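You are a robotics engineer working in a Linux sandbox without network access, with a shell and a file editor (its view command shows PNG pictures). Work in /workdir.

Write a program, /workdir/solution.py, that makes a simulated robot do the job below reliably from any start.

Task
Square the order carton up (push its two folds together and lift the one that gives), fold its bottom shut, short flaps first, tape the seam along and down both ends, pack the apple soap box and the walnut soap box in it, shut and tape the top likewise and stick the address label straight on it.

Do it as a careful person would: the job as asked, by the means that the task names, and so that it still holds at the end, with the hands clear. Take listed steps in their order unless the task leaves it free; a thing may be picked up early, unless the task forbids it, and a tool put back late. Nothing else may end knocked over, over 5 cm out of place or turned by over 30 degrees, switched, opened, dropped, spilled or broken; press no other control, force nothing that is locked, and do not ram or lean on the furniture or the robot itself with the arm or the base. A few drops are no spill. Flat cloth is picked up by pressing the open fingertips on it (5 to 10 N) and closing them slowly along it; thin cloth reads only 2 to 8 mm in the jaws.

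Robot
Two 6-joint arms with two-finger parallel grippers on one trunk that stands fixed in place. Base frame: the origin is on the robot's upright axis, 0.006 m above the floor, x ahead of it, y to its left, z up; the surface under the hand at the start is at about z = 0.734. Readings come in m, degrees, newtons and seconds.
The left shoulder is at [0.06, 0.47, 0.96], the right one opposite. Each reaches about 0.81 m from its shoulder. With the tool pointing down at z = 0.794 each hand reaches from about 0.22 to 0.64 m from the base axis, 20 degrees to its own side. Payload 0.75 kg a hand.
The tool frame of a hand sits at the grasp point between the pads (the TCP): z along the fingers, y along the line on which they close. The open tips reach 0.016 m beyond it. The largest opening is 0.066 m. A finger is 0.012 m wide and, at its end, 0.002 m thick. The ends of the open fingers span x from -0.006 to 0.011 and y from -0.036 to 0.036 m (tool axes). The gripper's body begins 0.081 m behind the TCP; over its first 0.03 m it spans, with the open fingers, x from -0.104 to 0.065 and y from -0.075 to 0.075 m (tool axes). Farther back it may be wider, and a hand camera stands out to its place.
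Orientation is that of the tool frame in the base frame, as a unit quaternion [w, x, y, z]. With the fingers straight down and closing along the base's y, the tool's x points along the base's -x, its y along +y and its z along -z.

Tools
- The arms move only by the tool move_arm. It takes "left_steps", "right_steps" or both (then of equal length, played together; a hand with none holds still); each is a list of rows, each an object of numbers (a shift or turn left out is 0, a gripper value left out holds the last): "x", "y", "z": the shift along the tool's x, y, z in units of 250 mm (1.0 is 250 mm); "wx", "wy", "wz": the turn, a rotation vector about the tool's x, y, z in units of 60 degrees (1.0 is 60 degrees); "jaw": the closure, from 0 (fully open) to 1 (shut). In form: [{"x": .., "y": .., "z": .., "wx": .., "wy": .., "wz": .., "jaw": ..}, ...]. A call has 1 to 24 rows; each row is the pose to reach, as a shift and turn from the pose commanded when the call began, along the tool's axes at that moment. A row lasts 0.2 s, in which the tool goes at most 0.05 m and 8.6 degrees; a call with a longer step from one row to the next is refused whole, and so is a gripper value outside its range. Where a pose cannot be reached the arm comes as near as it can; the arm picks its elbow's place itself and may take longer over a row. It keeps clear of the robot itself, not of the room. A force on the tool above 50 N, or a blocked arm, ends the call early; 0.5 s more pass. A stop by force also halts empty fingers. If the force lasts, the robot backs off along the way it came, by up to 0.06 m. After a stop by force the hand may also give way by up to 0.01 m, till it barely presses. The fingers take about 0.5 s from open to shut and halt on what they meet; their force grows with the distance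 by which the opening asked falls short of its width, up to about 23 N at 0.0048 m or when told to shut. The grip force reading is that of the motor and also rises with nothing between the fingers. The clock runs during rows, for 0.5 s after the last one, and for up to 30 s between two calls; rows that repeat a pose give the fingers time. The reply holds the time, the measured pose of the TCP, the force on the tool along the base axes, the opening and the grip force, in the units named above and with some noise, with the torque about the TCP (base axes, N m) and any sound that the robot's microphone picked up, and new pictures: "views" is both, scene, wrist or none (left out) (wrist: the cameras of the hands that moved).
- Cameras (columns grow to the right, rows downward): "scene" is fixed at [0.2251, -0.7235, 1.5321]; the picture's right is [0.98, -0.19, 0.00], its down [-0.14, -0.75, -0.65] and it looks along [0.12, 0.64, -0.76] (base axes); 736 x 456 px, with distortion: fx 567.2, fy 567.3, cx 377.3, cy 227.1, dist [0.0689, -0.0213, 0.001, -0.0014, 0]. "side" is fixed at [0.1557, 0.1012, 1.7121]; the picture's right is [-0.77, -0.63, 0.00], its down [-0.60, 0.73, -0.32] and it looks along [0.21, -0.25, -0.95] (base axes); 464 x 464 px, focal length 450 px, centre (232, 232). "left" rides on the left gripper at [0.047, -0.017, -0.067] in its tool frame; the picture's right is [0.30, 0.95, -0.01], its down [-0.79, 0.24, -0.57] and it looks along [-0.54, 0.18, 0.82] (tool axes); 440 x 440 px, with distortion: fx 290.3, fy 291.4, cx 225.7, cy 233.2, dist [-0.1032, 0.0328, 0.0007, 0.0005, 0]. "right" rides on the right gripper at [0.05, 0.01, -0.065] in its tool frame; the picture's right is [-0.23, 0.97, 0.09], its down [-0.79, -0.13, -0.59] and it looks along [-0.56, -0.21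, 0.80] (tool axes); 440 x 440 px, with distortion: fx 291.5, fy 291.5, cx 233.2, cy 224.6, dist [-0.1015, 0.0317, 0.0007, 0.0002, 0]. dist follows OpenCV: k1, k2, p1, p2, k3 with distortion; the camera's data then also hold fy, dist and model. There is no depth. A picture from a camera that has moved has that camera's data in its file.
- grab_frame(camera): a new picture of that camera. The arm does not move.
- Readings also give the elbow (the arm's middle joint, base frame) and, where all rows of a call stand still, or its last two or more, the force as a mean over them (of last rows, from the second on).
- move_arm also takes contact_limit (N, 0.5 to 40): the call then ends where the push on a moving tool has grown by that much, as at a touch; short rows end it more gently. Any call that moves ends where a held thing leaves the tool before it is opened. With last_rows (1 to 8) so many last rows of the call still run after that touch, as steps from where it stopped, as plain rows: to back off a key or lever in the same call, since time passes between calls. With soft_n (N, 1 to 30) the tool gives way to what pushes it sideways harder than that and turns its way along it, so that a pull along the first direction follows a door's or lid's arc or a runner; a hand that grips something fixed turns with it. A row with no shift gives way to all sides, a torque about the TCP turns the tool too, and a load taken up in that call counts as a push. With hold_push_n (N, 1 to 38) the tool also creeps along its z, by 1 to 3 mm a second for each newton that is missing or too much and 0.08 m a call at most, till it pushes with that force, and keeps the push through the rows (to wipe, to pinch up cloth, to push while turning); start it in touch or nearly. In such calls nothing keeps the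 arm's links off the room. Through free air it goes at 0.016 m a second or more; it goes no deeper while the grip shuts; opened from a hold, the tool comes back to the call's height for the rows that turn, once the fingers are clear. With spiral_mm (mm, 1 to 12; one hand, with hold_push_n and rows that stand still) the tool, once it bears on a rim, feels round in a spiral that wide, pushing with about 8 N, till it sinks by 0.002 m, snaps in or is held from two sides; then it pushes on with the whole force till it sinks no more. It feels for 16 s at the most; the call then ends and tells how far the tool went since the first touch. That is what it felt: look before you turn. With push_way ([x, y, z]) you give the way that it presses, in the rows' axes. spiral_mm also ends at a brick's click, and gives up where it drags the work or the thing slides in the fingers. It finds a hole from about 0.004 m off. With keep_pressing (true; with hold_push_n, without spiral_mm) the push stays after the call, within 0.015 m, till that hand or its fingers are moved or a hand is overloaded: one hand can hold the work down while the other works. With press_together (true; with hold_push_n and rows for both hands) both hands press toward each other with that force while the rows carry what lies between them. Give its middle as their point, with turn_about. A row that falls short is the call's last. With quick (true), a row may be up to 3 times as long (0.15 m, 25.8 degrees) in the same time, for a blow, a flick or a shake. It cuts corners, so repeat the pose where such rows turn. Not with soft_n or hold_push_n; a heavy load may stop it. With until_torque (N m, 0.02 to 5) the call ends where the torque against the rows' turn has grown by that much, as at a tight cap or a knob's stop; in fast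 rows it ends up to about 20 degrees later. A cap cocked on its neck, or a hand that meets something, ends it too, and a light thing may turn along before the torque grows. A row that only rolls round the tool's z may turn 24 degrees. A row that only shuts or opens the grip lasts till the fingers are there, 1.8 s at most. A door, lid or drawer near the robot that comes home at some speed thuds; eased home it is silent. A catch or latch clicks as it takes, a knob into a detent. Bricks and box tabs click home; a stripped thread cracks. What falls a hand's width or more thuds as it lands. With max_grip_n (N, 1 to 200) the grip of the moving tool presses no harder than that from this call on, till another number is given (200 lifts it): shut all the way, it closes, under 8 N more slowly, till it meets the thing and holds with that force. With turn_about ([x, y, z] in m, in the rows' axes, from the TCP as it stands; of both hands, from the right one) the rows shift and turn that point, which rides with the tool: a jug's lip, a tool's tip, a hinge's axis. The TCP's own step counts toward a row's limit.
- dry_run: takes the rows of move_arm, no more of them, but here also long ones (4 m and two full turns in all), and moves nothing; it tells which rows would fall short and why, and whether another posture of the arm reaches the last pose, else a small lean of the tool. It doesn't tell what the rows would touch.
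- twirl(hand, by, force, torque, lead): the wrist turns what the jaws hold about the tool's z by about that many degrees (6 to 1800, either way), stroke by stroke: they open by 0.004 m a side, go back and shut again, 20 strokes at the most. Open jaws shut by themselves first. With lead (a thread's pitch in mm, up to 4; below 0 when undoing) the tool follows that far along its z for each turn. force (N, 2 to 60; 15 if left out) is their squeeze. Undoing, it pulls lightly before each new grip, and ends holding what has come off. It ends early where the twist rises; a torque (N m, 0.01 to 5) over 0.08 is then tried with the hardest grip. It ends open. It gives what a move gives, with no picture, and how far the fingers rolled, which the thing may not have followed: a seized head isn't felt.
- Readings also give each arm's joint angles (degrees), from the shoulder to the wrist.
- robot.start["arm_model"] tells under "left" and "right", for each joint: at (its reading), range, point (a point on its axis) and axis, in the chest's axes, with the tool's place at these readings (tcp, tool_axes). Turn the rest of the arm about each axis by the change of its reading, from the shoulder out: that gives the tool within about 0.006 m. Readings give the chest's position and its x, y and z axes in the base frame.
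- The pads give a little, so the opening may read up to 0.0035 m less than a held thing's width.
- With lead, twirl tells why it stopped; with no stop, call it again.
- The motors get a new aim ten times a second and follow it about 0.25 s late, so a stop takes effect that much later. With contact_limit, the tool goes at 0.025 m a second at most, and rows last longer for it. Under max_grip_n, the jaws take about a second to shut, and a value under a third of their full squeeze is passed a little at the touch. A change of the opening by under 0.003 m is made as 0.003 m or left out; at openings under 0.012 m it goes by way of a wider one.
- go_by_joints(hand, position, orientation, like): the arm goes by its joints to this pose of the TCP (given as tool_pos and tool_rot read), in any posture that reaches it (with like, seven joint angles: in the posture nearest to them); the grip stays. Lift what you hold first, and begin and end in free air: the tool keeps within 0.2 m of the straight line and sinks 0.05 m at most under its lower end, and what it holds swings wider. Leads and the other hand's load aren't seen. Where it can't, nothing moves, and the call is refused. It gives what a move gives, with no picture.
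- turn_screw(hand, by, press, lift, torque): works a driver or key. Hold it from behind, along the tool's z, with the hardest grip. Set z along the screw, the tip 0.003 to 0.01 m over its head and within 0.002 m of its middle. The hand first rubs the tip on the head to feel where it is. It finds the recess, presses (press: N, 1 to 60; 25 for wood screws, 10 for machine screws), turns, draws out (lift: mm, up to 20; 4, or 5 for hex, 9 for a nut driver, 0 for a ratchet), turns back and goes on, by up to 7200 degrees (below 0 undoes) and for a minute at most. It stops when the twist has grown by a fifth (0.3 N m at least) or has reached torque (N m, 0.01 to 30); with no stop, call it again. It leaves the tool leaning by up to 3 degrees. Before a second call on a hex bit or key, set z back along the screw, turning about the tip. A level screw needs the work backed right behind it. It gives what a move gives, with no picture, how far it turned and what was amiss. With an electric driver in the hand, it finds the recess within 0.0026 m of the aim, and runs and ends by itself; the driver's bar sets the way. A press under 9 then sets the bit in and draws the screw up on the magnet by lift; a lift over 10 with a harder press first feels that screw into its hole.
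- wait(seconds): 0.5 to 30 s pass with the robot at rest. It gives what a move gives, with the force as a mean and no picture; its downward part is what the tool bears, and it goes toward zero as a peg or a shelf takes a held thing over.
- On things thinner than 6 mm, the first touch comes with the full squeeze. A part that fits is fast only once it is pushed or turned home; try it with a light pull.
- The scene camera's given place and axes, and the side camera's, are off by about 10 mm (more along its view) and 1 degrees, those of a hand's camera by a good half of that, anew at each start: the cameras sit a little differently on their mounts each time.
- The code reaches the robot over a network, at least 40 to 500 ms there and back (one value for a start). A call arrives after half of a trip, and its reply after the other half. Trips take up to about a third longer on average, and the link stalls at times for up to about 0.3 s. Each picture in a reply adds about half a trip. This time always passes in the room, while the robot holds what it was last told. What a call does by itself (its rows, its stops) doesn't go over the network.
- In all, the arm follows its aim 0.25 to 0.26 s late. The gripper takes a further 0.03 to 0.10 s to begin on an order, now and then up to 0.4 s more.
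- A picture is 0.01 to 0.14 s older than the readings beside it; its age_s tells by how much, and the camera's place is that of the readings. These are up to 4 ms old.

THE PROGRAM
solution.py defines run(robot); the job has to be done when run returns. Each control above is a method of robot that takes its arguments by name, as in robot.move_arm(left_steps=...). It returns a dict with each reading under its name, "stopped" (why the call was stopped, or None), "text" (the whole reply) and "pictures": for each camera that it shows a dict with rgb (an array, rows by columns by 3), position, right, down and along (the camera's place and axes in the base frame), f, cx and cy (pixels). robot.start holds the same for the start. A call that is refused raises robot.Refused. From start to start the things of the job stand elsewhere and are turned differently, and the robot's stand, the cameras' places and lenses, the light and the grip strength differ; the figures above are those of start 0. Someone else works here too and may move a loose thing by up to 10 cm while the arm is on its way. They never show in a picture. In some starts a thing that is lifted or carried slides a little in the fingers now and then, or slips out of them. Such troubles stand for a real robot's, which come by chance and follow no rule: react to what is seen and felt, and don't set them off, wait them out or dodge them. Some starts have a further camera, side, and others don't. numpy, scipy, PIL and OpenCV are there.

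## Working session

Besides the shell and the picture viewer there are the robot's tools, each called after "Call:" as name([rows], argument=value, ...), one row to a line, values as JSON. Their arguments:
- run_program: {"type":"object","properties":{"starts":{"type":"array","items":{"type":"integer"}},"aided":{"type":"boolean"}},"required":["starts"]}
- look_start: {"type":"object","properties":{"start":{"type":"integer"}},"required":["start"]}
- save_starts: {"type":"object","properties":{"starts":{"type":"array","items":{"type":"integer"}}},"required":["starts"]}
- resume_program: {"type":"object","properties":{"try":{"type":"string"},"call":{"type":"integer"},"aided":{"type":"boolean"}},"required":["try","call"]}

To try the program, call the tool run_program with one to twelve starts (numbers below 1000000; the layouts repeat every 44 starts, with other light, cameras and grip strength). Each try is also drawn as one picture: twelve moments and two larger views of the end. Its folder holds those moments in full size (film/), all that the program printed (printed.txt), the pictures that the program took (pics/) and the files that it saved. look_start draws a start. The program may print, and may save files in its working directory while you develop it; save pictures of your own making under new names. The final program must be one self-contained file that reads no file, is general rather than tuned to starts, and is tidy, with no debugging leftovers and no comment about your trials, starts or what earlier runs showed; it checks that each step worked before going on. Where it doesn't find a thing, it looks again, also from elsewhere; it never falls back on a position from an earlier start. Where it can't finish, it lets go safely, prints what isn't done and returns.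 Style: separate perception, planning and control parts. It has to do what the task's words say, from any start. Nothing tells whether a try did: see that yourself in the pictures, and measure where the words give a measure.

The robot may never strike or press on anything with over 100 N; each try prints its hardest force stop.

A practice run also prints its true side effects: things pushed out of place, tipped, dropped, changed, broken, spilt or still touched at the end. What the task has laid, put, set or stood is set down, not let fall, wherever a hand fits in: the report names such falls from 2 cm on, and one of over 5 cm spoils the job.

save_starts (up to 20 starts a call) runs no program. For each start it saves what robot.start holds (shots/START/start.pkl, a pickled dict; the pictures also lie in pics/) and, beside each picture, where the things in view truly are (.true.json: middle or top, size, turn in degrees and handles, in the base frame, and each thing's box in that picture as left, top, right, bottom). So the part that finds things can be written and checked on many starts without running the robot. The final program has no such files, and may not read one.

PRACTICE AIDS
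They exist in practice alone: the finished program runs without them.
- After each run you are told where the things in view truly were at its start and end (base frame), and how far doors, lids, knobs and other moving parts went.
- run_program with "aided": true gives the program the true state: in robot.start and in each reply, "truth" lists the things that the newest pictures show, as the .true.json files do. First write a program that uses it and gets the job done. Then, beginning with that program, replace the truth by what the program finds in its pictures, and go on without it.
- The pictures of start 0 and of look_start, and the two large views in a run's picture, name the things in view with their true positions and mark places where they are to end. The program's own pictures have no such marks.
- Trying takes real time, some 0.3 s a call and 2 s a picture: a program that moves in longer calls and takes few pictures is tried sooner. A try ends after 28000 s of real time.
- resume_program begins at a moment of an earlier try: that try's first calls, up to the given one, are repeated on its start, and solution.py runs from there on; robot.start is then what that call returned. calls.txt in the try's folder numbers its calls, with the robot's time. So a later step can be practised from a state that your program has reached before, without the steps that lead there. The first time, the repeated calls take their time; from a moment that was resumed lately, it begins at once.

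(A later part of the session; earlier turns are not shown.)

```bash
cd /workdir && cat src/10_geometry.py src/20_robot.py src/40_things.py
```

```text
import copy
import re
from functools import lru_cache, partial
from itertools import product
from types import SimpleNamespace

import cv2
import numpy as np
from scipy import ndimage
from scipy.optimize import least_squares
from scipy.sparse.csgraph import shortest_path
from scipy.spatial.transform import Rotation

# ======================================================================================
# Geometry
# ======================================================================================

X, Y, UP = np.eye(3)


class Trouble(Exception):
    """A step could not be planned, or did not come out as it should."""


def unit(v):
    v = np.asarray(v, float)
    return v / np.linalg.norm(v, axis=-1, keepdims=True)


def level(v):
    return unit(np.asarray(v, float) * [1, 1, 0])


def sin(degrees):
    return np.sin(np.radians(degrees))


def cos(degrees):
    return np.cos(np.radians(degrees))


def heading(degrees):
    return np.array([cos(degrees), sin(degrees), 0.0])


def azimuth(v):
    return np.degrees(np.arctan2(v[1], v[0]))


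def wrap(degrees, period=360):
    return (degrees + period / 2) % period - period / 2


def spin(axis, angle):
    """Rotation matrices about a coordinate axis (0, 1 or 2); angles in radians."""
    angle = np.asarray(angle, float)
    i, j = (axis + 1) % 3, (axis + 2) % 3
    R = np.zeros(angle.shape + (3, 3))
    R[..., axis, axis] = 1
    R[..., i, i] = R[..., j, j] = np.cos(angle)
    R[..., j, i] = np.sin(angle)
    R[..., i, j] = -R[..., j, i]
    return R


def pose(p=(0, 0, 0), R=np.eye(3)):
    p, R = np.asarray(p, float), np.asarray(R, float)
    T = np.zeros(np.broadcast_shapes(p.shape[:-1], R.shape[:-2]) + (4, 4))
    T[..., :3, :3], T[..., :3, 3], T[..., 3, 3] = R, p, 1
    return T


def inverse(T):
    return np.linalg.inv(T)


def apply(T, points):
    return np.asarray(points, float) @ T[:3, :3].T + T[:3, 3]


def rotation(axis, degrees):
    return Rotation.from_rotvec(unit(axis) * np.radians(degrees)).as_matrix()


def about(point, axis, degrees):
    """The motion that turns about a line."""
    R = rotation(axis, degrees)
    return pose(point - R @ point, R)


def shifted(T, by):
    return pose(by) @ T


def axes(z, y):
    """The orientation with this z axis whose y axis is nearest to the given one."""
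    z = unit(z)
    y = unit(y - z * np.dot(y, z))
    return np.column_stack([np.cross(y, z), y, z])


def twist(T):
    """A pose as shift and rotation vector."""
    turn = Rotation.from_matrix(T[..., :3, :3].reshape(-1, 3, 3)).as_rotvec()
    return np.concatenate([T[..., :3, 3], turn.reshape(T.shape[:-2] + (3,))], -1)


def untwist(v):
    return pose(v[..., :3], Rotation.from_rotvec(v[..., 3:].reshape(-1, 3)).as_matrix().reshape(v.shape[:-1] + (3, 3)))


def between(A, B, parts):
    """Poses on the straight way from A to B."""
    return A @ untwist(np.multiply.outer(parts, twist(inverse(A) @ B)))


def effort(A, B, step, turn):
    """How many steps of this length (m) and turn (degrees) lead from poses A to poses B."""
    cosine = ((A[..., :3, :3] * B[..., :3, :3]).sum((-1, -2)) - 1) / 2
    return np.maximum(np.linalg.norm((B - A)[..., :3, 3], axis=-1) / step, np.degrees(np.arccos(np.clip(cosine, -1, 1))) / turn)


def steps(A, B, step, turn, least=1):
    """The poses after A, up to B, in even steps no larger than these."""
    count = max(least, int(np.ceil(effort(A, B, step, turn).max() - 1e-6)))
    return [B] if count == 1 else list(between(A, B, np.arange(1, count + 1) / count))


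class Boxes:
    """A set of oriented boxes: poses T (..., n, 4, 4) and half sizes (n, 3)."""

    def __init__(self, T=np.zeros((0, 4, 4)), half=np.zeros((0, 3))):
        self.T, self.half = T, half

    @classmethod
    def spanning(cls, *spans):
        """From rows (x0, x1, y0, y1, z0, z1)."""
        spans = np.array(spans, float).reshape(-1, 3, 2)
        return cls(pose(spans.mean(2)), abs(spans[..., 1] - spans[..., 0]) / 2)

    def at(self, T):
        return Boxes(T[..., None, :, :] @ self.T, self.half)

    def __getitem__(self, which):
        return Boxes(self.T[..., which, :, :], self.half[which])

    def grown(self, by):
        return Boxes(self.T, self.half + by)

    def __add__(self, other):
        lead = np.broadcast_shapes(self.T.shape[:-3], other.T.shape[:-3])
        both = [np.broadcast_to(b.T, lead + b.T.shape[-3:]) for b in (self, other)]
        return Boxes(np.concatenate(both, -3), np.concatenate([self.half, other.half]))

    def corners(self):
        signs = np.array([[x, y, z] for x in (-1, 1) for y in (-1, 1) for z in (-1, 1)])
        return (signs * self.half[:, None]) @ np.swapaxes(self.T[..., :3, :3], -1, -2) + self.T[..., None, :3, 3]

    def clearance(self, other, enough=0.06):
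        """The least gap to the other boxes (separating axes; below 0 they overlap), for each leading index."""
        lead = np.broadcast_shapes(self.T.shape[:-3], other.T.shape[:-3])
        least = np.full(int(np.prod(lead)), enough)
        if not len(self.half) or not len(other.half):
            return least.reshape(lead)
        A, B = (np.broadcast_to(b.T, lead + b.T.shape[-3:]).reshape((-1,) + b.T.shape[-3:]) for b in (self, other))
        offset = (A[:, None, :, :3, 3] - B[:, :, None, :3, 3]) @ B[:, :, :3, :3]
        rough = np.linalg.norm(np.maximum(abs(offset) - other.half[:, None], 0), axis=-1) - np.linalg.norm(self.half, axis=1)
        k, j, i = np.nonzero(rough < enough)
        t, a, b = offset[k, j, i], other.half[j], self.half[i]
        R = np.swapaxes(B[k, j, :3, :3], 1, 2) @ A[k, i, :3, :3]
        S, n1, n2 = abs(R), [1, 2, 0], [2, 0, 1]
        faces_a = abs(t) - a - (S * b[:, None]).sum(2)
        faces_b = abs((t[:, :, None] * R).sum(1)) - b - (S * a[:, :, None]).sum(1)
        edges = (abs(t[:, n2, None] * R[:, n1] - t[:, n1, None] * R[:, n2]) - a[:, n1, None] * S[:, n2] - a[:, n2, None] * S[:, n1]
                 - b[:, None, n1] * S[:, :, n2] - b[:, None, n2] * S[:, :, n1] - 1e-5) / np.sqrt(np.maximum(1 - R * R, 1e-10))
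        np.minimum.at(least, k, np.hstack([faces_a, faces_b, edges.reshape(-1, 9)]).max(1))
        return least.reshape(lead)


# ======================================================================================
# The robot's model
# ======================================================================================

HANDS = ("left", "right")
OTHER = {"left": "right", "right": "left"}
LIMITS = np.radians([[-175, 175], [-104, 70], [2, 178], [-175, 175], [-105, 126], [-175, 175]])
STIFFNESS = np.array([68.0, 220, 200, 30, 50, 6])  # N m / rad
FLEX = 0.15  # the joints give by so much more than their readings show
UPPER_ARM, FOREARM, HAND_LENGTH = np.array([0.06, 0, 0.3]), 0.3, 0.2
TIP = 0.0145  # how far the fingertips reach beyond the TCP
OPEN = 0.066

LINK_BOXES = (Boxes.spanning((-0.02, 0.02, -0.045, 0.045, 0.08, 0.31), (0, 0.085, -0.055, 0.055, 0.275, 0.325)),
              Boxes.spanning((-0.022, 0.022, -0.05, 0.05, -0.02, 0.07), (-0.022, 0.022, -0.022, 0.022, 0.07, 0.2)),
              Boxes.spanning((-0.038, 0.02, -0.032, 0.032, -0.1, 0.018)),
              Boxes.spanning((-0.038, 0.02, -0.026, 0.026, 0, 0.07)))
HAND_BOXES = Boxes.spanning((-0.037, 0.017, -0.018, 0.018, -0.145, -0.1),  # motor
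                            (-0.017, 0.024, -0.075, 0.075, -0.107, -0.081),  # rail
                            (-0.114, -0.062, -0.022, 0.022, -0.145, -0.1),  # block on the back
                            (-0.07, -0.03, -0.015, 0.015, -0.143, -0.12),  # its bracket
                            (0.024, 0.065, -0.028, 0.028, -0.09, -0.055))  # camera
FINGER_BOXES = Boxes.spanning((-0.03, 0.03, 0.01, 0.036, -0.081, -0.04), (-0.023, 0.023, 0.006, 0.025, -0.04, -0.022),
                              (-0.016, 0.016, 0.003, 0.016, -0.022, -0.004), (-0.009, 0.009, 0, 0.006, -0.004, TIP))
STAND = Boxes.spanning((-0.3, 0.195, -0.58, 0.58, 0.795, 0.835), (-0.3, -0.17, -0.05, 0.05, 0.83, 1.7),
                       (-0.05, 0.125, 0.405, 0.535, 0.83, 0.96), (-0.05, 0.125, -0.535, -0.405, 0.83, 0.96))


def finger_boxes(gap, tips=True):
    finger = FINGER_BOXES[:4 if tips else 2].at(pose(np.multiply.outer(gap, Y / 2)))
    return finger + finger.at(np.diag([-1.0, -1, 1, 1]))


def finger_wedges(gap):
    """The corners of a snug hull round each finger, in the tool's frame."""
    return np.array([[(x * wide + 0.0015, s * (gap / 2 + y), z) for wide, ys, z in
                      ((0.0055, (-0.002, 0.005), TIP + 0.003), (0.036, (0.005, 0.04), -0.055)) for x in (-1, 1) for y in ys]
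                     for s in (-1, 1)])


class Arm:
    """Kinematics of one arm in terms of its joint readings, corrected by what calibration has found."""

    def __init__(self, hand):
        self.hand, self.sign = hand, 1 if hand == "right" else -1
        self.shoulder = np.array([0.06, -0.47 * self.sign, 0.96])
        self.base, self.offsets = pose(self.shoulder), np.zeros(6)

    def links(self, q):
        """Frames of upper arm, forearm, rolled forearm, wrist and tool for joint readings q (..., 6)."""
        q = q + self.offsets
        waist = spin(2, self.sign * q[..., 0])
        upper, fore = waist @ spin(1, q[..., 1]), waist @ spin(1, q[..., 1] + q[..., 2])
        elbow = upper @ UPPER_ARM
        wrist = elbow + FOREARM * fore[..., 2]
        rolled = fore @ spin(2, self.sign * q[..., 3])
        bent = rolled @ spin(1, q[..., 4])
        tool = bent @ spin(2, self.sign * q[..., 5])
        places = np.stack([0 * elbow, elbow, wrist, wrist, wrist + HAND_LENGTH * tool[..., 2]], -2)
        return self.base @ pose(places, np.stack([upper, fore, rolled, bent, tool], -3))

    def forward(self, q):
        return self.links(q)[..., 4, :, :]

    def backward(self, T, flipped=False):
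        """Joint readings for tool poses T (..., 4, 4), with the wrist bent one way or the other; NaN out of reach."""
        T = inverse(self.base) @ T
        s, g, R = self.sign, -1 if flipped else 1, T[..., :3, :3]
        d = T[..., :3, 3] - HAND_LENGTH * R[..., 2]
        waist, out, upper = np.arctan2(d[..., 1], d[..., 0]), np.hypot(d[..., 0], d[..., 1]), np.linalg.norm(UPPER_ARM)
        c = (out ** 2 + d[..., 2] ** 2 - upper ** 2 - FOREARM ** 2) / (2 * upper * FOREARM)
        elbow = np.arccos(np.where(abs(c) <= 1, c, np.nan))
        slope = np.arctan2(out, d[..., 2]) - np.arctan2(FOREARM * np.sin(elbow), upper + FOREARM * c)
        shoulder = slope - np.arctan2(UPPER_ARM[0], UPPER_ARM[2])
        M = np.swapaxes(spin(2, waist) @ spin(1, slope + elbow), -1, -2) @ R
        wrist = (s * np.arctan2(g * M[..., 1, 2], g * M[..., 0, 2]), g * np.arccos(np.clip(M[..., 2, 2], -1, 1)),
                 s * np.arctan2(g * M[..., 2, 1], -g * M[..., 2, 0]))
        return np.stack([s * waist, shoulder, slope + elbow - shoulder, *wrist], -1) - self.offsets

    def give(self, q, force, at=(0, 0, TIP)):
        """How far the soft joints give under a force (base axes) on a point of the tool."""
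        F = self.links(q)
        point = F[..., 4, :3, :] @ [*at, 1]
        directions = np.stack([np.broadcast_to(self.sign * UP, point.shape), F[..., 0, :3, 1], F[..., 0, :3, 1],
                               self.sign * F[..., 1, :3, 2], F[..., 2, :3, 1], self.sign * F[..., 4, :3, 2]], -2)
        levers = point[..., None, :] - F[..., :3, 3][..., [0, 0, 1, 2, 2, 2], :]
        return (np.cross(levers, np.asarray(force, float)[..., None, :]) * directions).sum(-1) / STIFFNESS

    def lag(self, q, sense):
        """How far the joints come to rest from their command, when they last moved in this sense (-1 to 1)."""
        out = (self.links(q)[[1, 2, 4], :3, 3] - self.shoulder) @ heading(self.sign * np.degrees(q[0]))
        shoulder, elbow = out @ [8.4, 9.3, 3.5], out @ [-12.8, 9.3, 3.5]  # moments of the arm's weight
        friction = np.array([0.15, 0.25 + 0.07 * abs(shoulder), 0.2 + 0.08 * abs(elbow), 0.4, 0.3, 0.3])
        return np.radians([0, 0.16 * shoulder, 0.085 * elbow, 0, 0, 0] - sense * friction)

    def boxes(self, q, gap, tips=True, load=Boxes()):
        """The arm as boxes; load is what it carries, in the tool's frame."""
        F = self.links(q)
        boxes = (HAND_BOXES + finger_boxes(gap, tips) + load).at(F[..., 4, :, :])
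        for i, link in enumerate(LINK_BOXES):
            boxes = boxes + link.at(F[..., i, :, :])
        return boxes


# ======================================================================================
# Perception: models of the things
# ======================================================================================

class Thing:
    """A thing on the table: x, y and yaw tell where, table how high the table is."""

    local_outline, local_solids, tint, cost = None, None, None, 0.0

    def __init__(self, x, y, yaw, table):
        self.x, self.y, self.yaw, self.table = x, y, yaw, table

    def changed(self, **values):
        other = copy.copy(self)
        vars(other).update(values)
        return other

    @property
    def place(self):
        return np.array([self.x, self.y, self.table])

    @property
    def T(self):
        return pose(self.place, spin(2, np.radians(self.yaw)))

    def moved(self, by, turn=0.0):
        return self.changed(x=self.x + by[0], y=self.y + by[1], yaw=self.yaw + turn)

    def outline(self):
        return self.local_outline.at(self.T)

    def solids(self):
        return self.local_solids.at(self.T)

    def patches(self):
        """Points at which the thing shows its tint."""
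        solids = self.solids()
        return np.concatenate([Boxes(solids.T, solids.half * part).corners() for part in (0.85, 0.65)]).reshape(-1, 3)


LENGTH, WIDTH, HEIGHT, FLAP, CARD = 0.22, 0.15, 0.101, 0.075, 0.004
SHORT, LONG = (1, 3), (0, 2)
TAPE_END = 0.055  # how far the tape runs down each end
HINGES = np.array([HEIGHT / 2, HEIGHT / 2 - CARD] * 2)
WALLS = np.array([LENGTH, WIDTH] * 2)
PANELS = np.array([(w / 2, CARD / 2, h) for w, h in zip(WALLS, HINGES)] + [(w / 2 - 0.003, CARD / 2, FLAP / 2) for w in WALLS] * 2)


class Carton(Thing):
    """The carton, standing. Its own x runs along the seam and its z up.

    Walls 0 to 3 face -y, +x, +y and -x. corner is the angle between walls (90 when square), flap0 to flap3 tell how
    far the upper flaps are folded in, and below how far the lower ones are (0, or 90 when shut).
    """

    tint = (-0.36, -0.08), (-0.62, -0.16), (3.9, 9)
    edges = [Outline.box(half, 0.0105) for half in PANELS]
    local_outline = Outline.joined(edges)
    panel_of = np.repeat(np.arange(12), [len(e.points) for e in edges])
    corner, below, flap0, flap1, flap2, flap3, taped = 90.0, 0.0, 0.0, 0.0, 0.0, 0.0, False

    def folded(self, flaps=SHORT + LONG, angle=90.0):
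        return self.changed(**{f"flap{k}": angle for k in flaps})

    @property
    def flaps(self):
        return np.array([self.flap0, self.flap1, self.flap2, self.flap3])

    @property
    def middle(self):
        """The frame in the middle of the four walls."""
        return self.T @ pose((HEIGHT / 2 + (CARD / 2 if self.below else FLAP)) * UP)

    def walls(self):
        """Frames in the middle of the walls, with y inward."""
        side, turned = WIDTH / 2 * heading(self.corner), np.radians([0, self.corner, 180, 180 + self.corner])
        return self.middle @ pose([-side, LENGTH / 2 * X, side, -LENGTH / 2 * X], spin(2, turned)) @ pose(-CARD / 2 * Y)

    def hinges(self):
        """Frames in the middle of the upper flaps' creases, with x along them and y inward."""
        return self.walls() @ pose(np.outer(HINGES, UP))

    def solids(self):
        walls = self.walls()
        upper = walls @ pose(np.outer(HINGES, UP), spin(0, -np.radians(self.flaps))) @ pose(FLAP / 2 * UP)
        lower = walls @ pose(np.outer(-HINGES, UP), spin(0, np.radians(self.below))) @ pose(-FLAP / 2 * UP)
        return Boxes(np.concatenate([walls, upper, lower]), PANELS)

    def outline(self):
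        """The panels' edges; where one panel runs on flat into the next, the edge faces nowhere."""
        T, local = self.solids().T[self.panel_of], self.local_outline
        R = np.swapaxes(T[:, :3, :3], 1, 2)
        rim, wall, level = local.faces.sum(1), self.panel_of % 4, self.panel_of // 4
        bend = np.full(len(rim), 90.0)
        bend = np.where(rim[:, 2] == np.choose(level, [1, -1, 9]), abs(self.flaps[wall]), bend)
        bend = np.where(rim[:, 2] == np.choose(level, [-1, 9, 1]), self.below, bend)
        bend = np.where((level == 0) & (rim[:, 0] == (-1) ** wall), self.corner, bend)
        return Outline((local.points[:, None] @ R)[:, 0] + T[:, :3, 3], (local.along[:, None] @ R)[:, 0],
                       local.faces @ R * (bend > 20)[:, None, None])


class LyingCarton(Carton):
    """The carton lying on wall 0, flat or opened up. x and y tell where that wall's middle is, and yaw points to the
    fold that lifts. Its "upper" flaps are the bottom's."""

    corner = 2.0

    @property
    def middle(self):
        return self.T @ pose(CARD * UP, spin(0, np.pi / 2)) @ pose(WIDTH / 2 * heading(self.corner))


class Unexplored(Thing):
    """The space that things may fill, as long as they have not been found."""

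    local_solids = Boxes.spanning((0.2, 1, -1, 1, 0, 0.09), (0.6, 1, -0.7, 0.4, 0, 0.29))


class Soap(Thing):
    """A soap box; size is its extent along its own x and y and upward."""

    tints = {"apple": ((-0.07, 0.35), (-1.0, -0.3), (3.9, 9)), "walnut": ((-0.42, -0.14), (0.17, 0.6), (3.5, 9))}
    size = (0.08, 0.054, 0.03)

    def solids(self):
        return Boxes((self.T @ pose(self.size[2] / 2 * UP))[None], np.array([self.size]) / 2)

    def outline(self):
        box = self.solids()
        return Outline.box(box.half[0], 0.005).at(box.T[0])


class Feeder(Thing):
    """The label feeder; the label sticks out along its -y."""

    tint = (-0.16, 0.12), (-0.12, 0.16), (0, 9)
    top, label_front = 0.0755, -0.083
    local_solids = Boxes.spanning((-0.0595, 0.0595, -0.049, 0.058, 0, 0.073), (-0.038, 0.038, -0.083, -0.049, 0.0735, 0.075))
    local_outline = Outline.joined([Outline.box(local_solids.half[0], 0.007).at(local_solids.T[0]), Outline.polygon(
        [(-0.038, -0.083, 0.0755), (0.038, -0.083, 0.0755), (0.038, 0.031, 0.0755), (-0.038, 0.031, 0.0755)], 0.006)])

    def patches(self):
        """On its grey top and the white label."""
        return apply(self.T, [(x, y, self.top) for x in spread(0.05, 0.025) for y in spread(0.04, 0.02)])


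class Leaflet(Thing):
    """The instruction sheet, which leans back along its y."""

    tint = (-0.12, 0.1), (-0.15, 0.12), (4.9, 9)
    sheet = pose((0, -0.0965, 0), spin(0, np.radians(62.5)))
    local_solids = Boxes.spanning((-0.21, 0.21, 0, 0.297, -0.004, 0)).at(sheet)
    local_outline = Outline.polygon([(-0.21, 0, 0), (0.21, 0, 0), (0.21, 0.297, 0), (-0.21, 0.297, 0)], 0.012).at(sheet)


class Gun(Thing):
    """The tape gun, lying on its side plate. Its x runs from the handle's end to the roller."""

    tint = (-3, -0.7), (-0.9, 0.3), (0, 9)
    roll, roller = np.array([(0.0393, 0.0104, 0.029), (0.141, -0.049, 0.029)])
    handle = Boxes.spanning((-0.152, -0.022, -0.0285, -0.0061, 0.015, 0.041))
    local_solids = (Boxes(pose(roll - 0.003 * UP, spin(2, np.radians([0, 60, 120]))), np.array([(0.047, 0.027, 0.025)] * 3))
                    + handle + Boxes.spanning((0.11, 0.152, -0.06, -0.022, 0, 0.053)))
    local_outline = Outline.joined([Outline.circle(roll + 0.0235 * UP, 0.0535, 40), Outline.circle(roll + 0.0245 * UP, 0.0371, 36),
                                    Outline.circle(roll + 0.028 * UP, 0.0138, 10), Outline.circle(roller + 0.027 * UP, 0.0125, 10),
                                    Outline.box(handle.half[0], 0.006).at(handle.T[0])])

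    def patches(self):
        """On the red handle and the red hub."""
        return Outline.joined([Outline.line((-0.145, -0.0175, 0.035), (-0.05, -0.0175, 0.035), 8),
                               Outline.circle(self.roll + 0.025 * UP, 0.022, 8)]).at(self.T).points


class HeldGun(Gun):
    """The tape gun in the hand. The tool holds its handle at x, y above the side plate, leaning back by yaw."""

    tool = np.eye(4)

    def __init__(self, yaw):
        self.x, self.y, self.yaw = -0.038, 0.029, yaw

    @property
    def grip(self):
        return pose((self.x, -0.0173, self.y), axes(leaning(-X, self.yaw), -Y))

    @property
    def T(self):
        return self.tool @ inverse(self.grip)
```

```bash
cd /workdir && cat src/60_planning.py src/66_skills2.py
```

```text
# ======================================================================================
# Planning: motions, the choice among them, and ways through free air
# ======================================================================================

JOINT_COST = np.array([1.0, 1.0, 1.0, 0.6, 0.7, 0.6])
ROOM_WALLS = Boxes.spanning((0.82, 1, -1.2, 1, 0.5, 2), (-0.5, 1, 0.6, 0.8, 0.5, 2))


def headroom(q):
    """How many degrees the joints are from their limits and the arm from full stretch."""
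    room = np.minimum((q - LIMITS[:, 0]).min(-1), (LIMITS[:, 1] - q).min(-1))
    return np.nan_to_num(np.minimum(np.degrees(room), np.degrees(q[..., 2]) - 24), nan=-99)


class Motion:
    """What one hand or both are to do, as a series of keys in one or more phases.

    A key holds, for each hand, its pose T, its opening and the force with which it pushes; the pace at which the key
    is approached (step and turn for a row, least number of rows); and work, the thing that is handled, as boxes.
    """

    def __init__(self, hands, T, gap, work=Boxes(), force=0.0, cost=0.0):
        self.hands = (hands,) if isinstance(hands, str) else tuple(hands)
        self.keys, self.phase, self.cost = [], 0, cost
        self.q, self.choice, self.load = None, None, {}
        self.to(T, gap, force, work)

    def to(self, T=None, gap=None, force=None, work=None, step=0.02, turn=6, rows=1, carry=False):
        """Go on to a further key; what is left out stays as it was. With carry, the work moves with the first hand."""
        count, last = len(self.hands), self.keys[-1] if self.keys else None
        T = last.T if T is None else np.reshape(T, (count, 4, 4))
        gap = last.gap if gap is None else np.broadcast_to(gap, count)
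        force = last.force if force is None else np.broadcast_to(force, (count, 3))
        work = last.work if work is None else work
        way = steps(last.T, T, 0.04, 20) if last else [T]
        for part, poses in zip(np.arange(1, len(way) + 1) / len(way), way):
            self.keys.append(SimpleNamespace(
                T=poses, gap=gap, force=force if part == 1 else last.force + part * (force - last.force), phase=self.phase,
                work=work.at(poses[0] @ inverse(last.T[0])) if carry else work, step=step, turn=turn, rows=rows))
        return self

    def by(self, shift, **how):
        return self.to(shifted(self.keys[-1].T, shift), **how)

    def then(self):
        """Begin the next phase."""
        self.phase += 1
        return self

    def series(self, name):
        return np.array([getattr(key, name) for key in self.keys])

    def work(self):
        return Boxes(np.array([key.work.T for key in self.keys]), self.keys[0].work.half)


def alternatives(make, *things, **choices):
    """The motions that make gives for these things, for every combination of the choices."""
    for values in product(*choices.values()):
        choice = dict(zip(choices, values))
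        motion = make(*things, **choice)
        if motion:
            motion.choice = choice
            yield motion


def path_over(nodes, free):
    """A free path from the first posture to the second by way of the others, whose links are checked only when needed."""
    def line(i, j):
        return np.linspace(nodes[i], nodes[j], int(np.degrees(np.linalg.norm(nodes[j] - nodes[i])) / 3) + 2)

    @lru_cache(None)
    def linked(i, j):
        return free(line(i, j)).all()

    cost = (((nodes[:, None] - nodes) * JOINT_COST) ** 2).sum(2) + 0.01
    for _ in range(150):
        onward, way = shortest_path(cost, "D", indices=1, return_predecessors=True)[1], [0]
        if onward[0] < 0:
            break
        while way[-1] != 1 and linked(way[-1], onward[way[-1]]):
            way.append(onward[way[-1]])
        if way[-1] == 1:
            path, i = [nodes[:1]], 0
            while i != 1:
                j = next(j for j in way[::-1] if linked(i, j))
                path, i = path + [line(i, j)[1:]], j
            return np.vstack(path)
        cost[way[-1], onward[way[-1]]] = cost[onward[way[-1]], way[-1]] = np.inf
    return None


class Planner:
    """Chooses among motions, and finds ways to them, that keep the arms clear of the room, the things and each other."""

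    def __init__(self, arms, things):
        self.arms, self.things = arms, things
        self.random = np.random.default_rng(0)
        self.table_edge = None

    def on_table(self, points):
        """How far all the points lie inside the table's edge."""
        return apply(inverse(self.table_edge), points)[..., 0].min()

    def furniture(self, without=()):
        return sum((thing.solids() for name, thing in self.things.items() if name not in without), STAND + ROOM_WALLS)

    def obstacles(self, moving, without=()):
        table = Boxes.spanning((0, 1, -1.2, 1, 0.5, self.things["carton"].table))
        return sum((self.arms.boxes(hand) for hand in HANDS if hand not in (*moving, *without)), self.furniture(without) + table)

    def postures(self, motion):
        """Choose how each wrist is bent. Gives the cost of that, which is infinite where the arm can't follow."""
        T, total = motion.series("T"), 0.0
        motion.q = []
        for k, hand in enumerate(motion.hands):
            both = [self.arms.models[hand].backward(T[:, k], flipped) for flipped in (False, True)]
            costs = [np.inf, np.inf]
            for flipped, q in enumerate(both):
                room, jump = headroom(q).min(), abs(np.diff(q, axis=0)).max(initial=0)
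                if room > 3 and jump < 0.9:
                    travel = np.linalg.norm((q[0] - self.arms.goal[hand]) * JOINT_COST)
                    costs[flipped] = 0.05 * max(15 - room, 0) + max(jump - 0.5, 0) + 0.15 * travel
            flipped = int(costs[1] < costs[0])
            motion.q.append(both[flipped])
            total += min(costs)
        return total

    def tightness(self, motion, obstacles, furniture, margin):
        """The cost of the narrow places on a motion, which is infinite where it would hit something."""
        gaps, count = motion.series("gap"), len(motion.hands)
        work, load = motion.work(), {**self.arms.load, **motion.load}
        whole, bodies = ([self.arms.models[hand].boxes(motion.q[k], gaps[:, k], tips, load[hand] if tips or not len(work.half) else Boxes())
                          for k, hand in enumerate(motion.hands)] for tips in (True, False))
        room = min(min(bodies[k].clearance(obstacles).min(), whole[k].clearance(furniture).min()) for k in range(count))
        if count == 2 and room > margin:
            room = min(room, whole[0].clearance(whole[1]).min() - 0.005)
        if room < margin:
            return np.inf
        near = min(body.clearance(work, 0.02).min() for body in bodies)
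        swept = work.clearance(furniture, 0.03)
        if near < 0 or swept.min() < min(0.008, swept[0] - 0.002):
            return np.inf
        return 40 * max(margin + 0.025 - room, 0) + 60 * max(0.012 - near, 0) + 40 * (0.03 - swept.min())

    def feasible(self, motions, without=(), margin=0.005, only_better=False):
        """The motions that can be done, with their costs completed; the things named don't count as obstacles."""
        obstacles = {hands: self.obstacles(hands, without) for hands in (HANDS[:1], HANDS[1:], HANDS)}
        furniture, best = self.furniture(without), np.inf
        for motion in sorted(motions, key=lambda motion: motion.cost):
            if motion.cost < best:
                motion.cost += self.postures(motion)
            if motion.cost < best:
                motion.cost += self.tightness(motion, obstacles[motion.hands], furniture, margin)
            if motion.cost < best:
                best = motion.cost if only_better else best
                yield motion

    def options(self, name, thing, make, **choices):
        """The alternatives of a motion. Where each hand has its styles, only the best of either hand are paired."""
        if "styles" not in choices:
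            yield from alternatives(make, thing, **choices)
            return
        styles = choices.pop("styles")
        for values in product(*choices.values()):
            choice, best = {key: [value] for key, value in zip(choices, values)}, []
            for hand in HANDS:
                alone = alternatives(make, thing, styles=[{hand: style} for style in styles] * all(best), **choice)
                best.append([motion.choice["styles"] for motion in sorted(self.feasible(alone, (name, *HANDS)), key=lambda m: m.cost)[:4]])
            yield from alternatives(make, thing, styles=[{**left, **right} for left, right in product(*best)], **choice)

    def best(self, motions, without=(), margin=0.005):
        return min(self.feasible(motions, without, margin, only_better=True), key=lambda motion: motion.cost, default=None)

    def choose(self, purpose, motions, without=(), margin=0.005):
        motion = self.best(motions, without, margin)
        if not motion:
            raise Trouble("no way to " + purpose)
        return motion

    def swept(self, motion, work=True):
        """The space that arms and work take up, key by key."""
        arms = zip(motion.hands, motion.q, motion.series("gap").T)
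        return sum((self.arms.models[hand].boxes(q, gap, load=motion.load.get(hand, Boxes())) for hand, q, gap in arms),
                   motion.work() if work else Boxes())

    def keeping_clear(self, zone):
        """A planner that also avoids a swept space."""
        other = copy.copy(self)
        boxes = Boxes(zone.T.reshape(-1, 4, 4), np.tile(zone.half, (len(zone.T), 1)))
        other.things = dict(self.things, zone=Thing(0, 0, 0, 0).changed(local_solids=boxes))
        return other

    def route(self, hand, goal, gap):
        """A path in joint space: straight if that is free, else over a random road map, with less margin if need be."""
        model, obstacles = self.arms.models[hand], self.obstacles([hand])
        ends = np.array([self.arms.goal[hand], goal])

        def room(q):
            return model.boxes(q, gap, load=self.arms.load[hand]).clearance(obstacles)

        def free(q):
            away = np.linalg.norm((q[:, None] - ends) * JOINT_COST, axis=2)
            return room(q) >= np.minimum(margin, (room_at_ends - 0.003 + margin * away).min(1))

        room_at_ends = room(ends)
        for count, margin in ((0, 0.035), (200, 0.035), (500, 0.025), (800, 0.015)):
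            along = np.clip(self.random.uniform(-0.5, 1.5, (count, 1)) + self.random.normal(0, 0.2, (count, 6)), 0, 1)
            aside = self.random.normal([0, -0.6, -0.1, 0, 0, 0], [0.5, 0.3, 0.35, 0.4, 0.5, 0.3], (count, 6)) * (0.8 + count / 700)
            lifts = pose(self.random.normal(UP, 0.5, (count // 6, 3)) * self.random.uniform(0.02, 0.3, (count // 6, 1)))
            nodes = np.vstack([ends[0] + (goal - ends[0]) * along + self.random.uniform(0, 1, (count, 1)) * aside,
                               *(model.backward(lifts @ model.forward(q), q[4] < -model.offsets[4]) for q in ends)])
            nodes = np.vstack([ends, nodes[headroom(nodes) > 4]])
            path = path_over(nodes[free(nodes)], free)
            if path is not None:
                return path
        raise Trouble(f"no free way for the {hand} arm")

    def viewpoints(self, hand, mount, target, distances, slant=0.5, count=150, way=-UP):
        """Poses from which the hand's camera looks at the target, past its fingers and roughly this way."""
        for _ in range(count):
            sight = unit(self.random.normal(0, slant, 3) * [1, 1, 0] + way)
            camera = pose(target - sight * self.random.uniform(*distances), axes(sight, heading(self.random.uniform(0, 360))))
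            yield Motion(hand, camera @ pose(R=spin(0, -0.15)) @ inverse(mount), self.arms.gap[hand])


def wall_for(hand, carton, walls):
    """Of two opposite walls, the one on this hand's side."""
    return max(walls, key=lambda wall: carton.walls()[wall, 1, 1] * Arm(hand).sign)


def handling(carton, styles, goal, turn=0, height=0.0):
    """The open fingertips squeeze the end walls and bring the carton to the goal: along the table, or else lifted to a
    height and turned over about the line between them.

    A hand's style is the slant of the line through its two fingertips, and its tilt about that line at the start and
    at the end; tilted by more than some 15 degrees, fingertips still push, but don't grip.
    Phases: squeeze; lift; turn; set down; off.
    """
    middle, place, axis, solids, grips = carton.middle[:3, 3], goal.middle[:3, 3], seam_of(carton)[1], carton.solids(), []
    wanted = (0.1 + goal.table - np.array([middle[2], place[2]])).clip(0, (0.018, 0.012) if turn else (0.027, 0))
    raised = wanted @ [UP, UP @ rotation(axis, turn)]  # off the middle of the wall, where the hand would be too near the table
    for hand, (slant, *tilts) in styles.items():
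        wall = shifted(carton.walls()[wall_for(hand, carton, SHORT)], raised)
        grips.append((wall @ pose(-0.004 * Y, spin(1, np.radians(slant)) @ axes(Y, X)), tilts))
    swivel = azimuth(seam_of(goal)[1]) - azimuth(axis)

    def key(part, above=0.0, clear=0.0, high=0.0):
        turned_over = about(middle, UP, part * swivel) @ about(middle, axis, part * turn)
        lift = carton.table + max(above - solids.at(turned_over).corners()[..., 2].min(), high - middle[2])
        moved, T = shifted(turned_over, part * (place - middle) * [1, 1, 0] + lift * UP), []
        for grip, tilts in grips:
            tilt = np.interp(part, (0, 1), tilts)
            T.append(moved @ backed(backed(grip, clear + 0.007 * abs(sin(tilt))) @ pose(R=spin(1, np.radians(tilt))), TIP))
        return dict(T=T, force=[(moved @ grip)[:3, 2] * (0 if clear else 12 if turn else 9) for grip, _ in grips], work=solids.at(moved))

    cost = goal.cost + height + sum((first ** 2 + last ** 2) / 3000 + 0.3 * abs(sin(slant)) for slant, first, last in styles.values())
    motion = Motion(styles, gap=0.056 if turn else OPEN, **key(0, clear=0.03), cost=cost)
    motion.to(**key(0, clear=0.003), step=0.01).to(**key(0), rows=6).to(rows=2).then()
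    above = 0.025 * bool(turn)
    motion.to(**key(0, above), step=0.005).then()
    for part in np.linspace(0, 1, abs(turn) // 20 + 3):
        motion.to(**key(part, above, high=height), step=0.01, turn=4 if turn else 2.5)
    motion.then().to(**key(1, above), step=0.01).to(**key(1, 0.001), step=0.004).then()
    return motion.to(**key(1, clear=0.002), rows=6).to(**key(1, clear=0.025), step=0.012)


LIFTING = dict(make=handling, styles=list(product((0, 40, 140, 180, 220, 320), (-9, 9), (-9, 9))), height=(0.15, 0.21))
PUSHING = dict(make=handling, styles=[(slant, way * first, way * last) for slant, way in product((0, 30, 150, 180, 210, 330), (1, -1))
                                      for first, last in product((12, 33, 52), repeat=2)])


def folding(carton, styles, flaps):
    """Each hand lays its outer pad on one of two opposite flaps, and they fold them in together.

    The short flaps are pressed far into the carton, so that they spring back to level. A hand's style is its roll,
    its lean outward and along the crease, and its place along the crease. Phases: down; fold; ease off.
    """
    short = flaps == SHORT
    hinges = {hand: carton.hinges()[wall_for(hand, carton, flaps)] for hand in styles}
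    gap = 0.034

    def key(angle, hard=1.0, clear=0.0, above=0.0):
        T, forces = [], []
        for hand, (roll, lean, sideways, along) in styles.items():
            crease, inward, _, hinge = hinges[hand][:3].T
            crease = crease * np.sign(crease @ Y) * -Arm(hand).sign
            bend = max(angle, min(carton.flaps[wall_for(hand, carton, flaps)], 85))
            push = cos(bend) * inward - sin(bend) * UP
            lever = np.interp(bend, (100, 140), (0.05, 0.037)) if short else 0.052
            spot = hinge + along * crease + lever * (cos(bend) * UP + sin(bend) * inward) - (0.003 + clear) * push + above * UP
            R = rotation(np.cross(UP, crease), sideways) @ axes(leaning(-inward, np.interp(bend, (100, 140), (lean, 2))), roll * inward)
            T.append(tool_at(spot, R, -roll * gap / 2))
            forces.append(hard * (0.2 if short else 0.33) / lever * (push - crease * cos(bend) * along / (WIDTH / 2 - 0.7 * lever * sin(bend))))
        return dict(T=T, force=forces, gap=gap, work=carton.folded(flaps, max(angle, min(*carton.flaps[list(flaps)], 85))).solids())

    cost = sum(0.01 * (lean + abs(sideways)) + 15 * along for _, lean, sideways, along in styles.values())
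    motion = Motion(styles, **key(0, 0, 0.012, 0.05), cost=cost)
    motion.to(**key(0, 0, 0.012), step=0.012).then().to(**key(0, 0), rows=3).to(**key(10), rows=5)
    for angle in range(20, 101 if short else 91, 10):
        motion.to(**key(angle), rows=2)
    if short:
        gap = 0.016
        for angle in (110, 125, 140, 152):
            motion.to(**key(angle), rows=3)
    motion.then()
    for angle, hard in ((135, 0.6), (115, 0.3), (90, 0)) if short else ((70, 0.4), (52, 0)):
        motion.to(**key(angle, hard), rows=3)
    return motion.by(0.06 * UP)


FOLDING = {SHORT: dict(make=folding, flaps=[SHORT], styles=list(product((1, -1), (20, 28), (0, -8, 8), [0]))),
           LONG: dict(make=folding, flaps=[LONG], styles=list(product((1, -1), (15, 30, 42), (0, 15, 30), (0.025, 0.045))))}


def seam_of(carton):
    """The middle of the shut carton's top, and the way along its seam to the left."""
    return carton.middle[:3, 3] + (HEIGHT + CARD) / 2 * UP, carton.T[:3, 0] * np.sign(carton.T[1, 0])


def holding(carton, along, aside, lean, swing, roll):
    """The left fingertips press the carton's top down: astride the seam, or aside from it. Phases: on; off."""
    top, ahead = seam_of(carton)
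    out = rotation(UP, -swing) @ ahead
    touch = tool_at(top + along * ahead + aside * np.cross(ahead, UP) + 0.007 * UP, axes(leaning(out, lean), roll * np.cross(out, UP)))
    motion = Motion("left", shifted(touch, (0.03 if aside else 0.075) * UP), 0.034 if aside else OPEN, carton.folded().solids(), cost=0.005 * lean)
    for angle in () if aside else (48, 60, 75):
        motion.to(shifted(touch, 0.058 * cos(angle) * UP), 2 * (WIDTH / 2 - 0.058 * sin(angle)), -10 * UP * (angle > 50), step=0.008, rows=3)
    motion.to(touch, 0.034, step=0.008).to(force=-(10 if aside else 13) * UP, rows=4).then()
    return motion.to(force=0, rows=3).by(0.04 * UP, step=0.012)


HOLDING_ASTRIDE = dict(make=holding, along=[0.065], aside=[0], lean=(25, 37), swing=[0], roll=(1, -1))
HOLDING_ASIDE = dict(make=holding, along=(0, 0.03, 0.06), aside=[0.06], lean=(30, 40), swing=(70, 90, 110), roll=(1, -1))


def taking_gun(gun, held):
    """Phases: down to the handle; up."""
    grasp = gun.T @ held.grip
    motion = Motion("right", shifted(grasp, 0.07 * UP), OPEN, gun.solids()[:3], cost=0.1 * abs(held.yaw - 42))
    return motion.to(grasp, gap=0.05, step=0.012).then().by(0.1 * UP, gap=0, step=0.008, carry=True)


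def laying_gun(gun, held):
    """Phases: down onto the table; up without it."""
    grasp = gun.T @ held.grip
    motion = Motion("right", shifted(grasp, 0.07 * UP), 0, cost=gun.cost + 0.1 * abs(held.yaw - 42))
    motion.load["right"] = held.solids().grown(-0.008)
    return motion.to(shifted(grasp, 0.015 * UP), step=0.012).to(grasp, step=0.004).then().by(0.07 * UP, gap=0.05, step=0.012)


def taping(carton, held, first, last):
    """The roller starts on one end wall, goes up it, along the seam and down the other end wall, where the tape is cut.

    The handle's slope (from level and ahead) goes from first to last.
    Phases: onto the wall; up and along a part of the seam; on and down; cut; off.
    """
    (top, ahead), end, grip, solids = seam_of(carton), LENGTH / 2 + CARD, held.grip, carton.folded().solids()

    def key(along, down, facing, slope, press=0.0, pull=0.0, clear=0.0):
        def direction(degrees):
            return cos(degrees) * ahead + sin(degrees) * UP

        R = axes(np.cross(UP, ahead), direction(slope + 90))
        gun = pose(top + along * ahead - down * UP + (0.0125 + clear) * direction(facing) - R @ Gun.roller, R)
        return dict(T=gun @ grip, force=pull * direction(facing - 90) - press * direction(facing), work=solids)

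    motion = Motion("right", gap=0, **key(-end, TAPE_END, 180, first, clear=0.03), cost=0.1 * (abs(first - 90) + abs(last - 28)))
    motion.load["right"] = held.solids()
    motion.to(**key(-end, TAPE_END, 180, first), step=0.008).to(**key(-end, TAPE_END, 180, first, 5), rows=4).to(rows=2).then()
    motion.to(**key(-end, 0, 180, first, 5, 2), step=0.006)
    for facing in (150, 120, 90):
        motion.to(**key(-end, 0, facing, first, 5, 2), rows=2)
    motion.to(**key(-0.02, 0, 90, 85, 7, 2), step=0.008).then().to(**key(end, 0, 90, last, 7, 2), step=0.008)
    for facing in (60, 30, 0):
        motion.to(**key(end, 0, facing, last, 5, 2), rows=2)
    motion.to(**key(end, TAPE_END, 0, last, 5, 2), step=0.006).then()
    motion.to(**key(end, TAPE_END, 0, 42, 5), turn=3).to(**key(end, TAPE_END, 0, 56, 5, clear=0.003), turn=2).then()
    return motion.to(**key(end, TAPE_END, 0, 56, clear=0.022), step=0.005).by(0.06 * UP)


TAPING = dict(make=taping, first=(90, 84), last=(28, 34))
PACKING_GRIP = pose((-0.024, 0, 0.027), axes(leaning(X, 12), -Y))  # high and near one end, so that the hand has room in the carton
PACKING_LOAD = Soap(0, 0, 0, 0).solids().at(inverse(PACKING_GRIP))


def taking_soap(soap, hand, end):
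    """Phases: down to the soap; up."""
    grasp = soap.moved((0, 0), end).T @ PACKING_GRIP
    motion = Motion(hand, shifted(grasp, 0.05 * UP), OPEN, soap.solids())
    return motion.to(grasp, step=0.012).then().by(0.05 * UP, gap=0, step=0.01, carry=True)


def packing(carton, hand, slot, side, tilt, entry):
    """The hand leans across the carton and sets the soap down beside its middle. Phases: down; out."""
    ahead = seam_of(carton)[1]
    across = np.cross(UP, ahead)

    def key(tilt, above):
        T = pose(R=rotation(across, tilt) @ axes(leaning(side * across, 30), side * np.cross(across, UP)))
        soap = PACKING_LOAD.at(T)
        low = np.r_[soap.T[0, :2, 3], soap.corners()[..., 2].min()]
        return shifted(T, carton.place + 0.031 * slot * ahead - 0.021 * side * across + (1.3 * CARD + above) * UP - low)

    way = [key(entry * -Arm(hand).sign, HEIGHT + FLAP + 0.015), key(-tilt * slot, 0.085), key(-tilt * slot, 0)]
    motion = Motion(hand, way[0], 0, cost=0.04 * tilt + 0.005 * entry)
    motion.load[hand] = PACKING_LOAD.grown(-0.01)
    motion.to(way[1], step=0.012, turn=4).to(way[2], step=0.007).then()
    return motion.to(way[1], OPEN, step=0.01).to(way[0], step=0.015)


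PACKING = dict(make=packing, side=(1, -1), tilt=(6, 14), entry=(0, 15, 30))


def flipped(carton):
    return Carton(carton.x, carton.y, carton.yaw, carton.table).changed(below=90.0, corner=180 - carton.corner)


def flipping_in_place(carton, **how):
    return handling(carton, goal=flipped(carton), **how)


class Station:
    """A place for the carton at which certain motions can be done. It lies round about x, y and the seam's azimuth."""

    def __init__(self, x, y, azimuth, *skills):
        self.usual, self.skills = np.array([x, y, azimuth]), skills

    def cost(self, planner, carton, skills=None):
        total = 0.0
        for skill in skills or self.skills:
            motion = planner.best(planner.options("carton", carton, **skill), ("carton", *HANDS))
            if not motion:
                return np.inf
            total += motion.cost
        return total

    def find(self, planner, carton, after, way):
        """The best place to which the carton can be brought this way; after is its shape from then on."""
        offsets = np.array(list(product(spread(0.1, 0.025), spread(0.075, 0.025), spread(16, 8))))
        goals = [after.changed(x=x, y=y, yaw=yaw) for x, y, yaw in self.usual + offsets]
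        furniture, costs, found = planner.furniture(["carton"]), np.linalg.norm(offsets / (0.06, 0.04, 14), axis=1), []
        for k, goal in enumerate(goals):
            room, inside = goal.solids().clearance(furniture, 0.05), planner.on_table(goal.walls()[:, :3, 3])
            aside = np.cross(unit(seam_of(goal)[1] + seam_of(carton)[1]), goal.place - carton.place) @ UP * (after is carton)
            costs[k] += np.inf if room < 0.012 or inside < -0.025 else 30 * (0.05 - room) + 60 * max(0.025 - inside, 0) + 30 * abs(aside)
        for k in np.argsort(costs)[:45]:
            if len(found) < 3 and costs[k] < np.inf:
                cost = self.cost(planner, goals[k])
                cost += cost < np.inf and self.cost(planner, carton, [dict(way, goal=[goals[k]])])
                D("  station", goals[k].place[:2], goals[k].yaw, costs[k], cost if cost < np.inf else WHYST(self, planner, carton, goals[k], way))  #D
                found += [(costs[k] + 0.5 * cost, k)] * int(cost < np.inf)
        if not found:
            raise Trouble("no place to work on the carton")
        return goals[min(found)[1]]


FOLDING_STATION = Station(0.39, -0.05, 112, FOLDING[SHORT])
TAPING_STATION = Station(0.42, -0.095, 138, dict(TAPING, held=[HeldGun(49)], first=[90], last=[28]), HOLDING_ASTRIDE, HOLDING_ASIDE)
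SHUTTING_STATION = Station(*TAPING_STATION.usual, *TAPING_STATION.skills, FOLDING[LONG])
FLIPPING_STATION = Station(0.39, -0.055, 100, dict(LIFTING, make=flipping_in_place, turn=(180, -180)))
PACKING_STATION = Station(0.37, -0.02, 108, *(dict(PACKING, hand=["left"], slot=[slot]) for slot in (-1, 1)))
```

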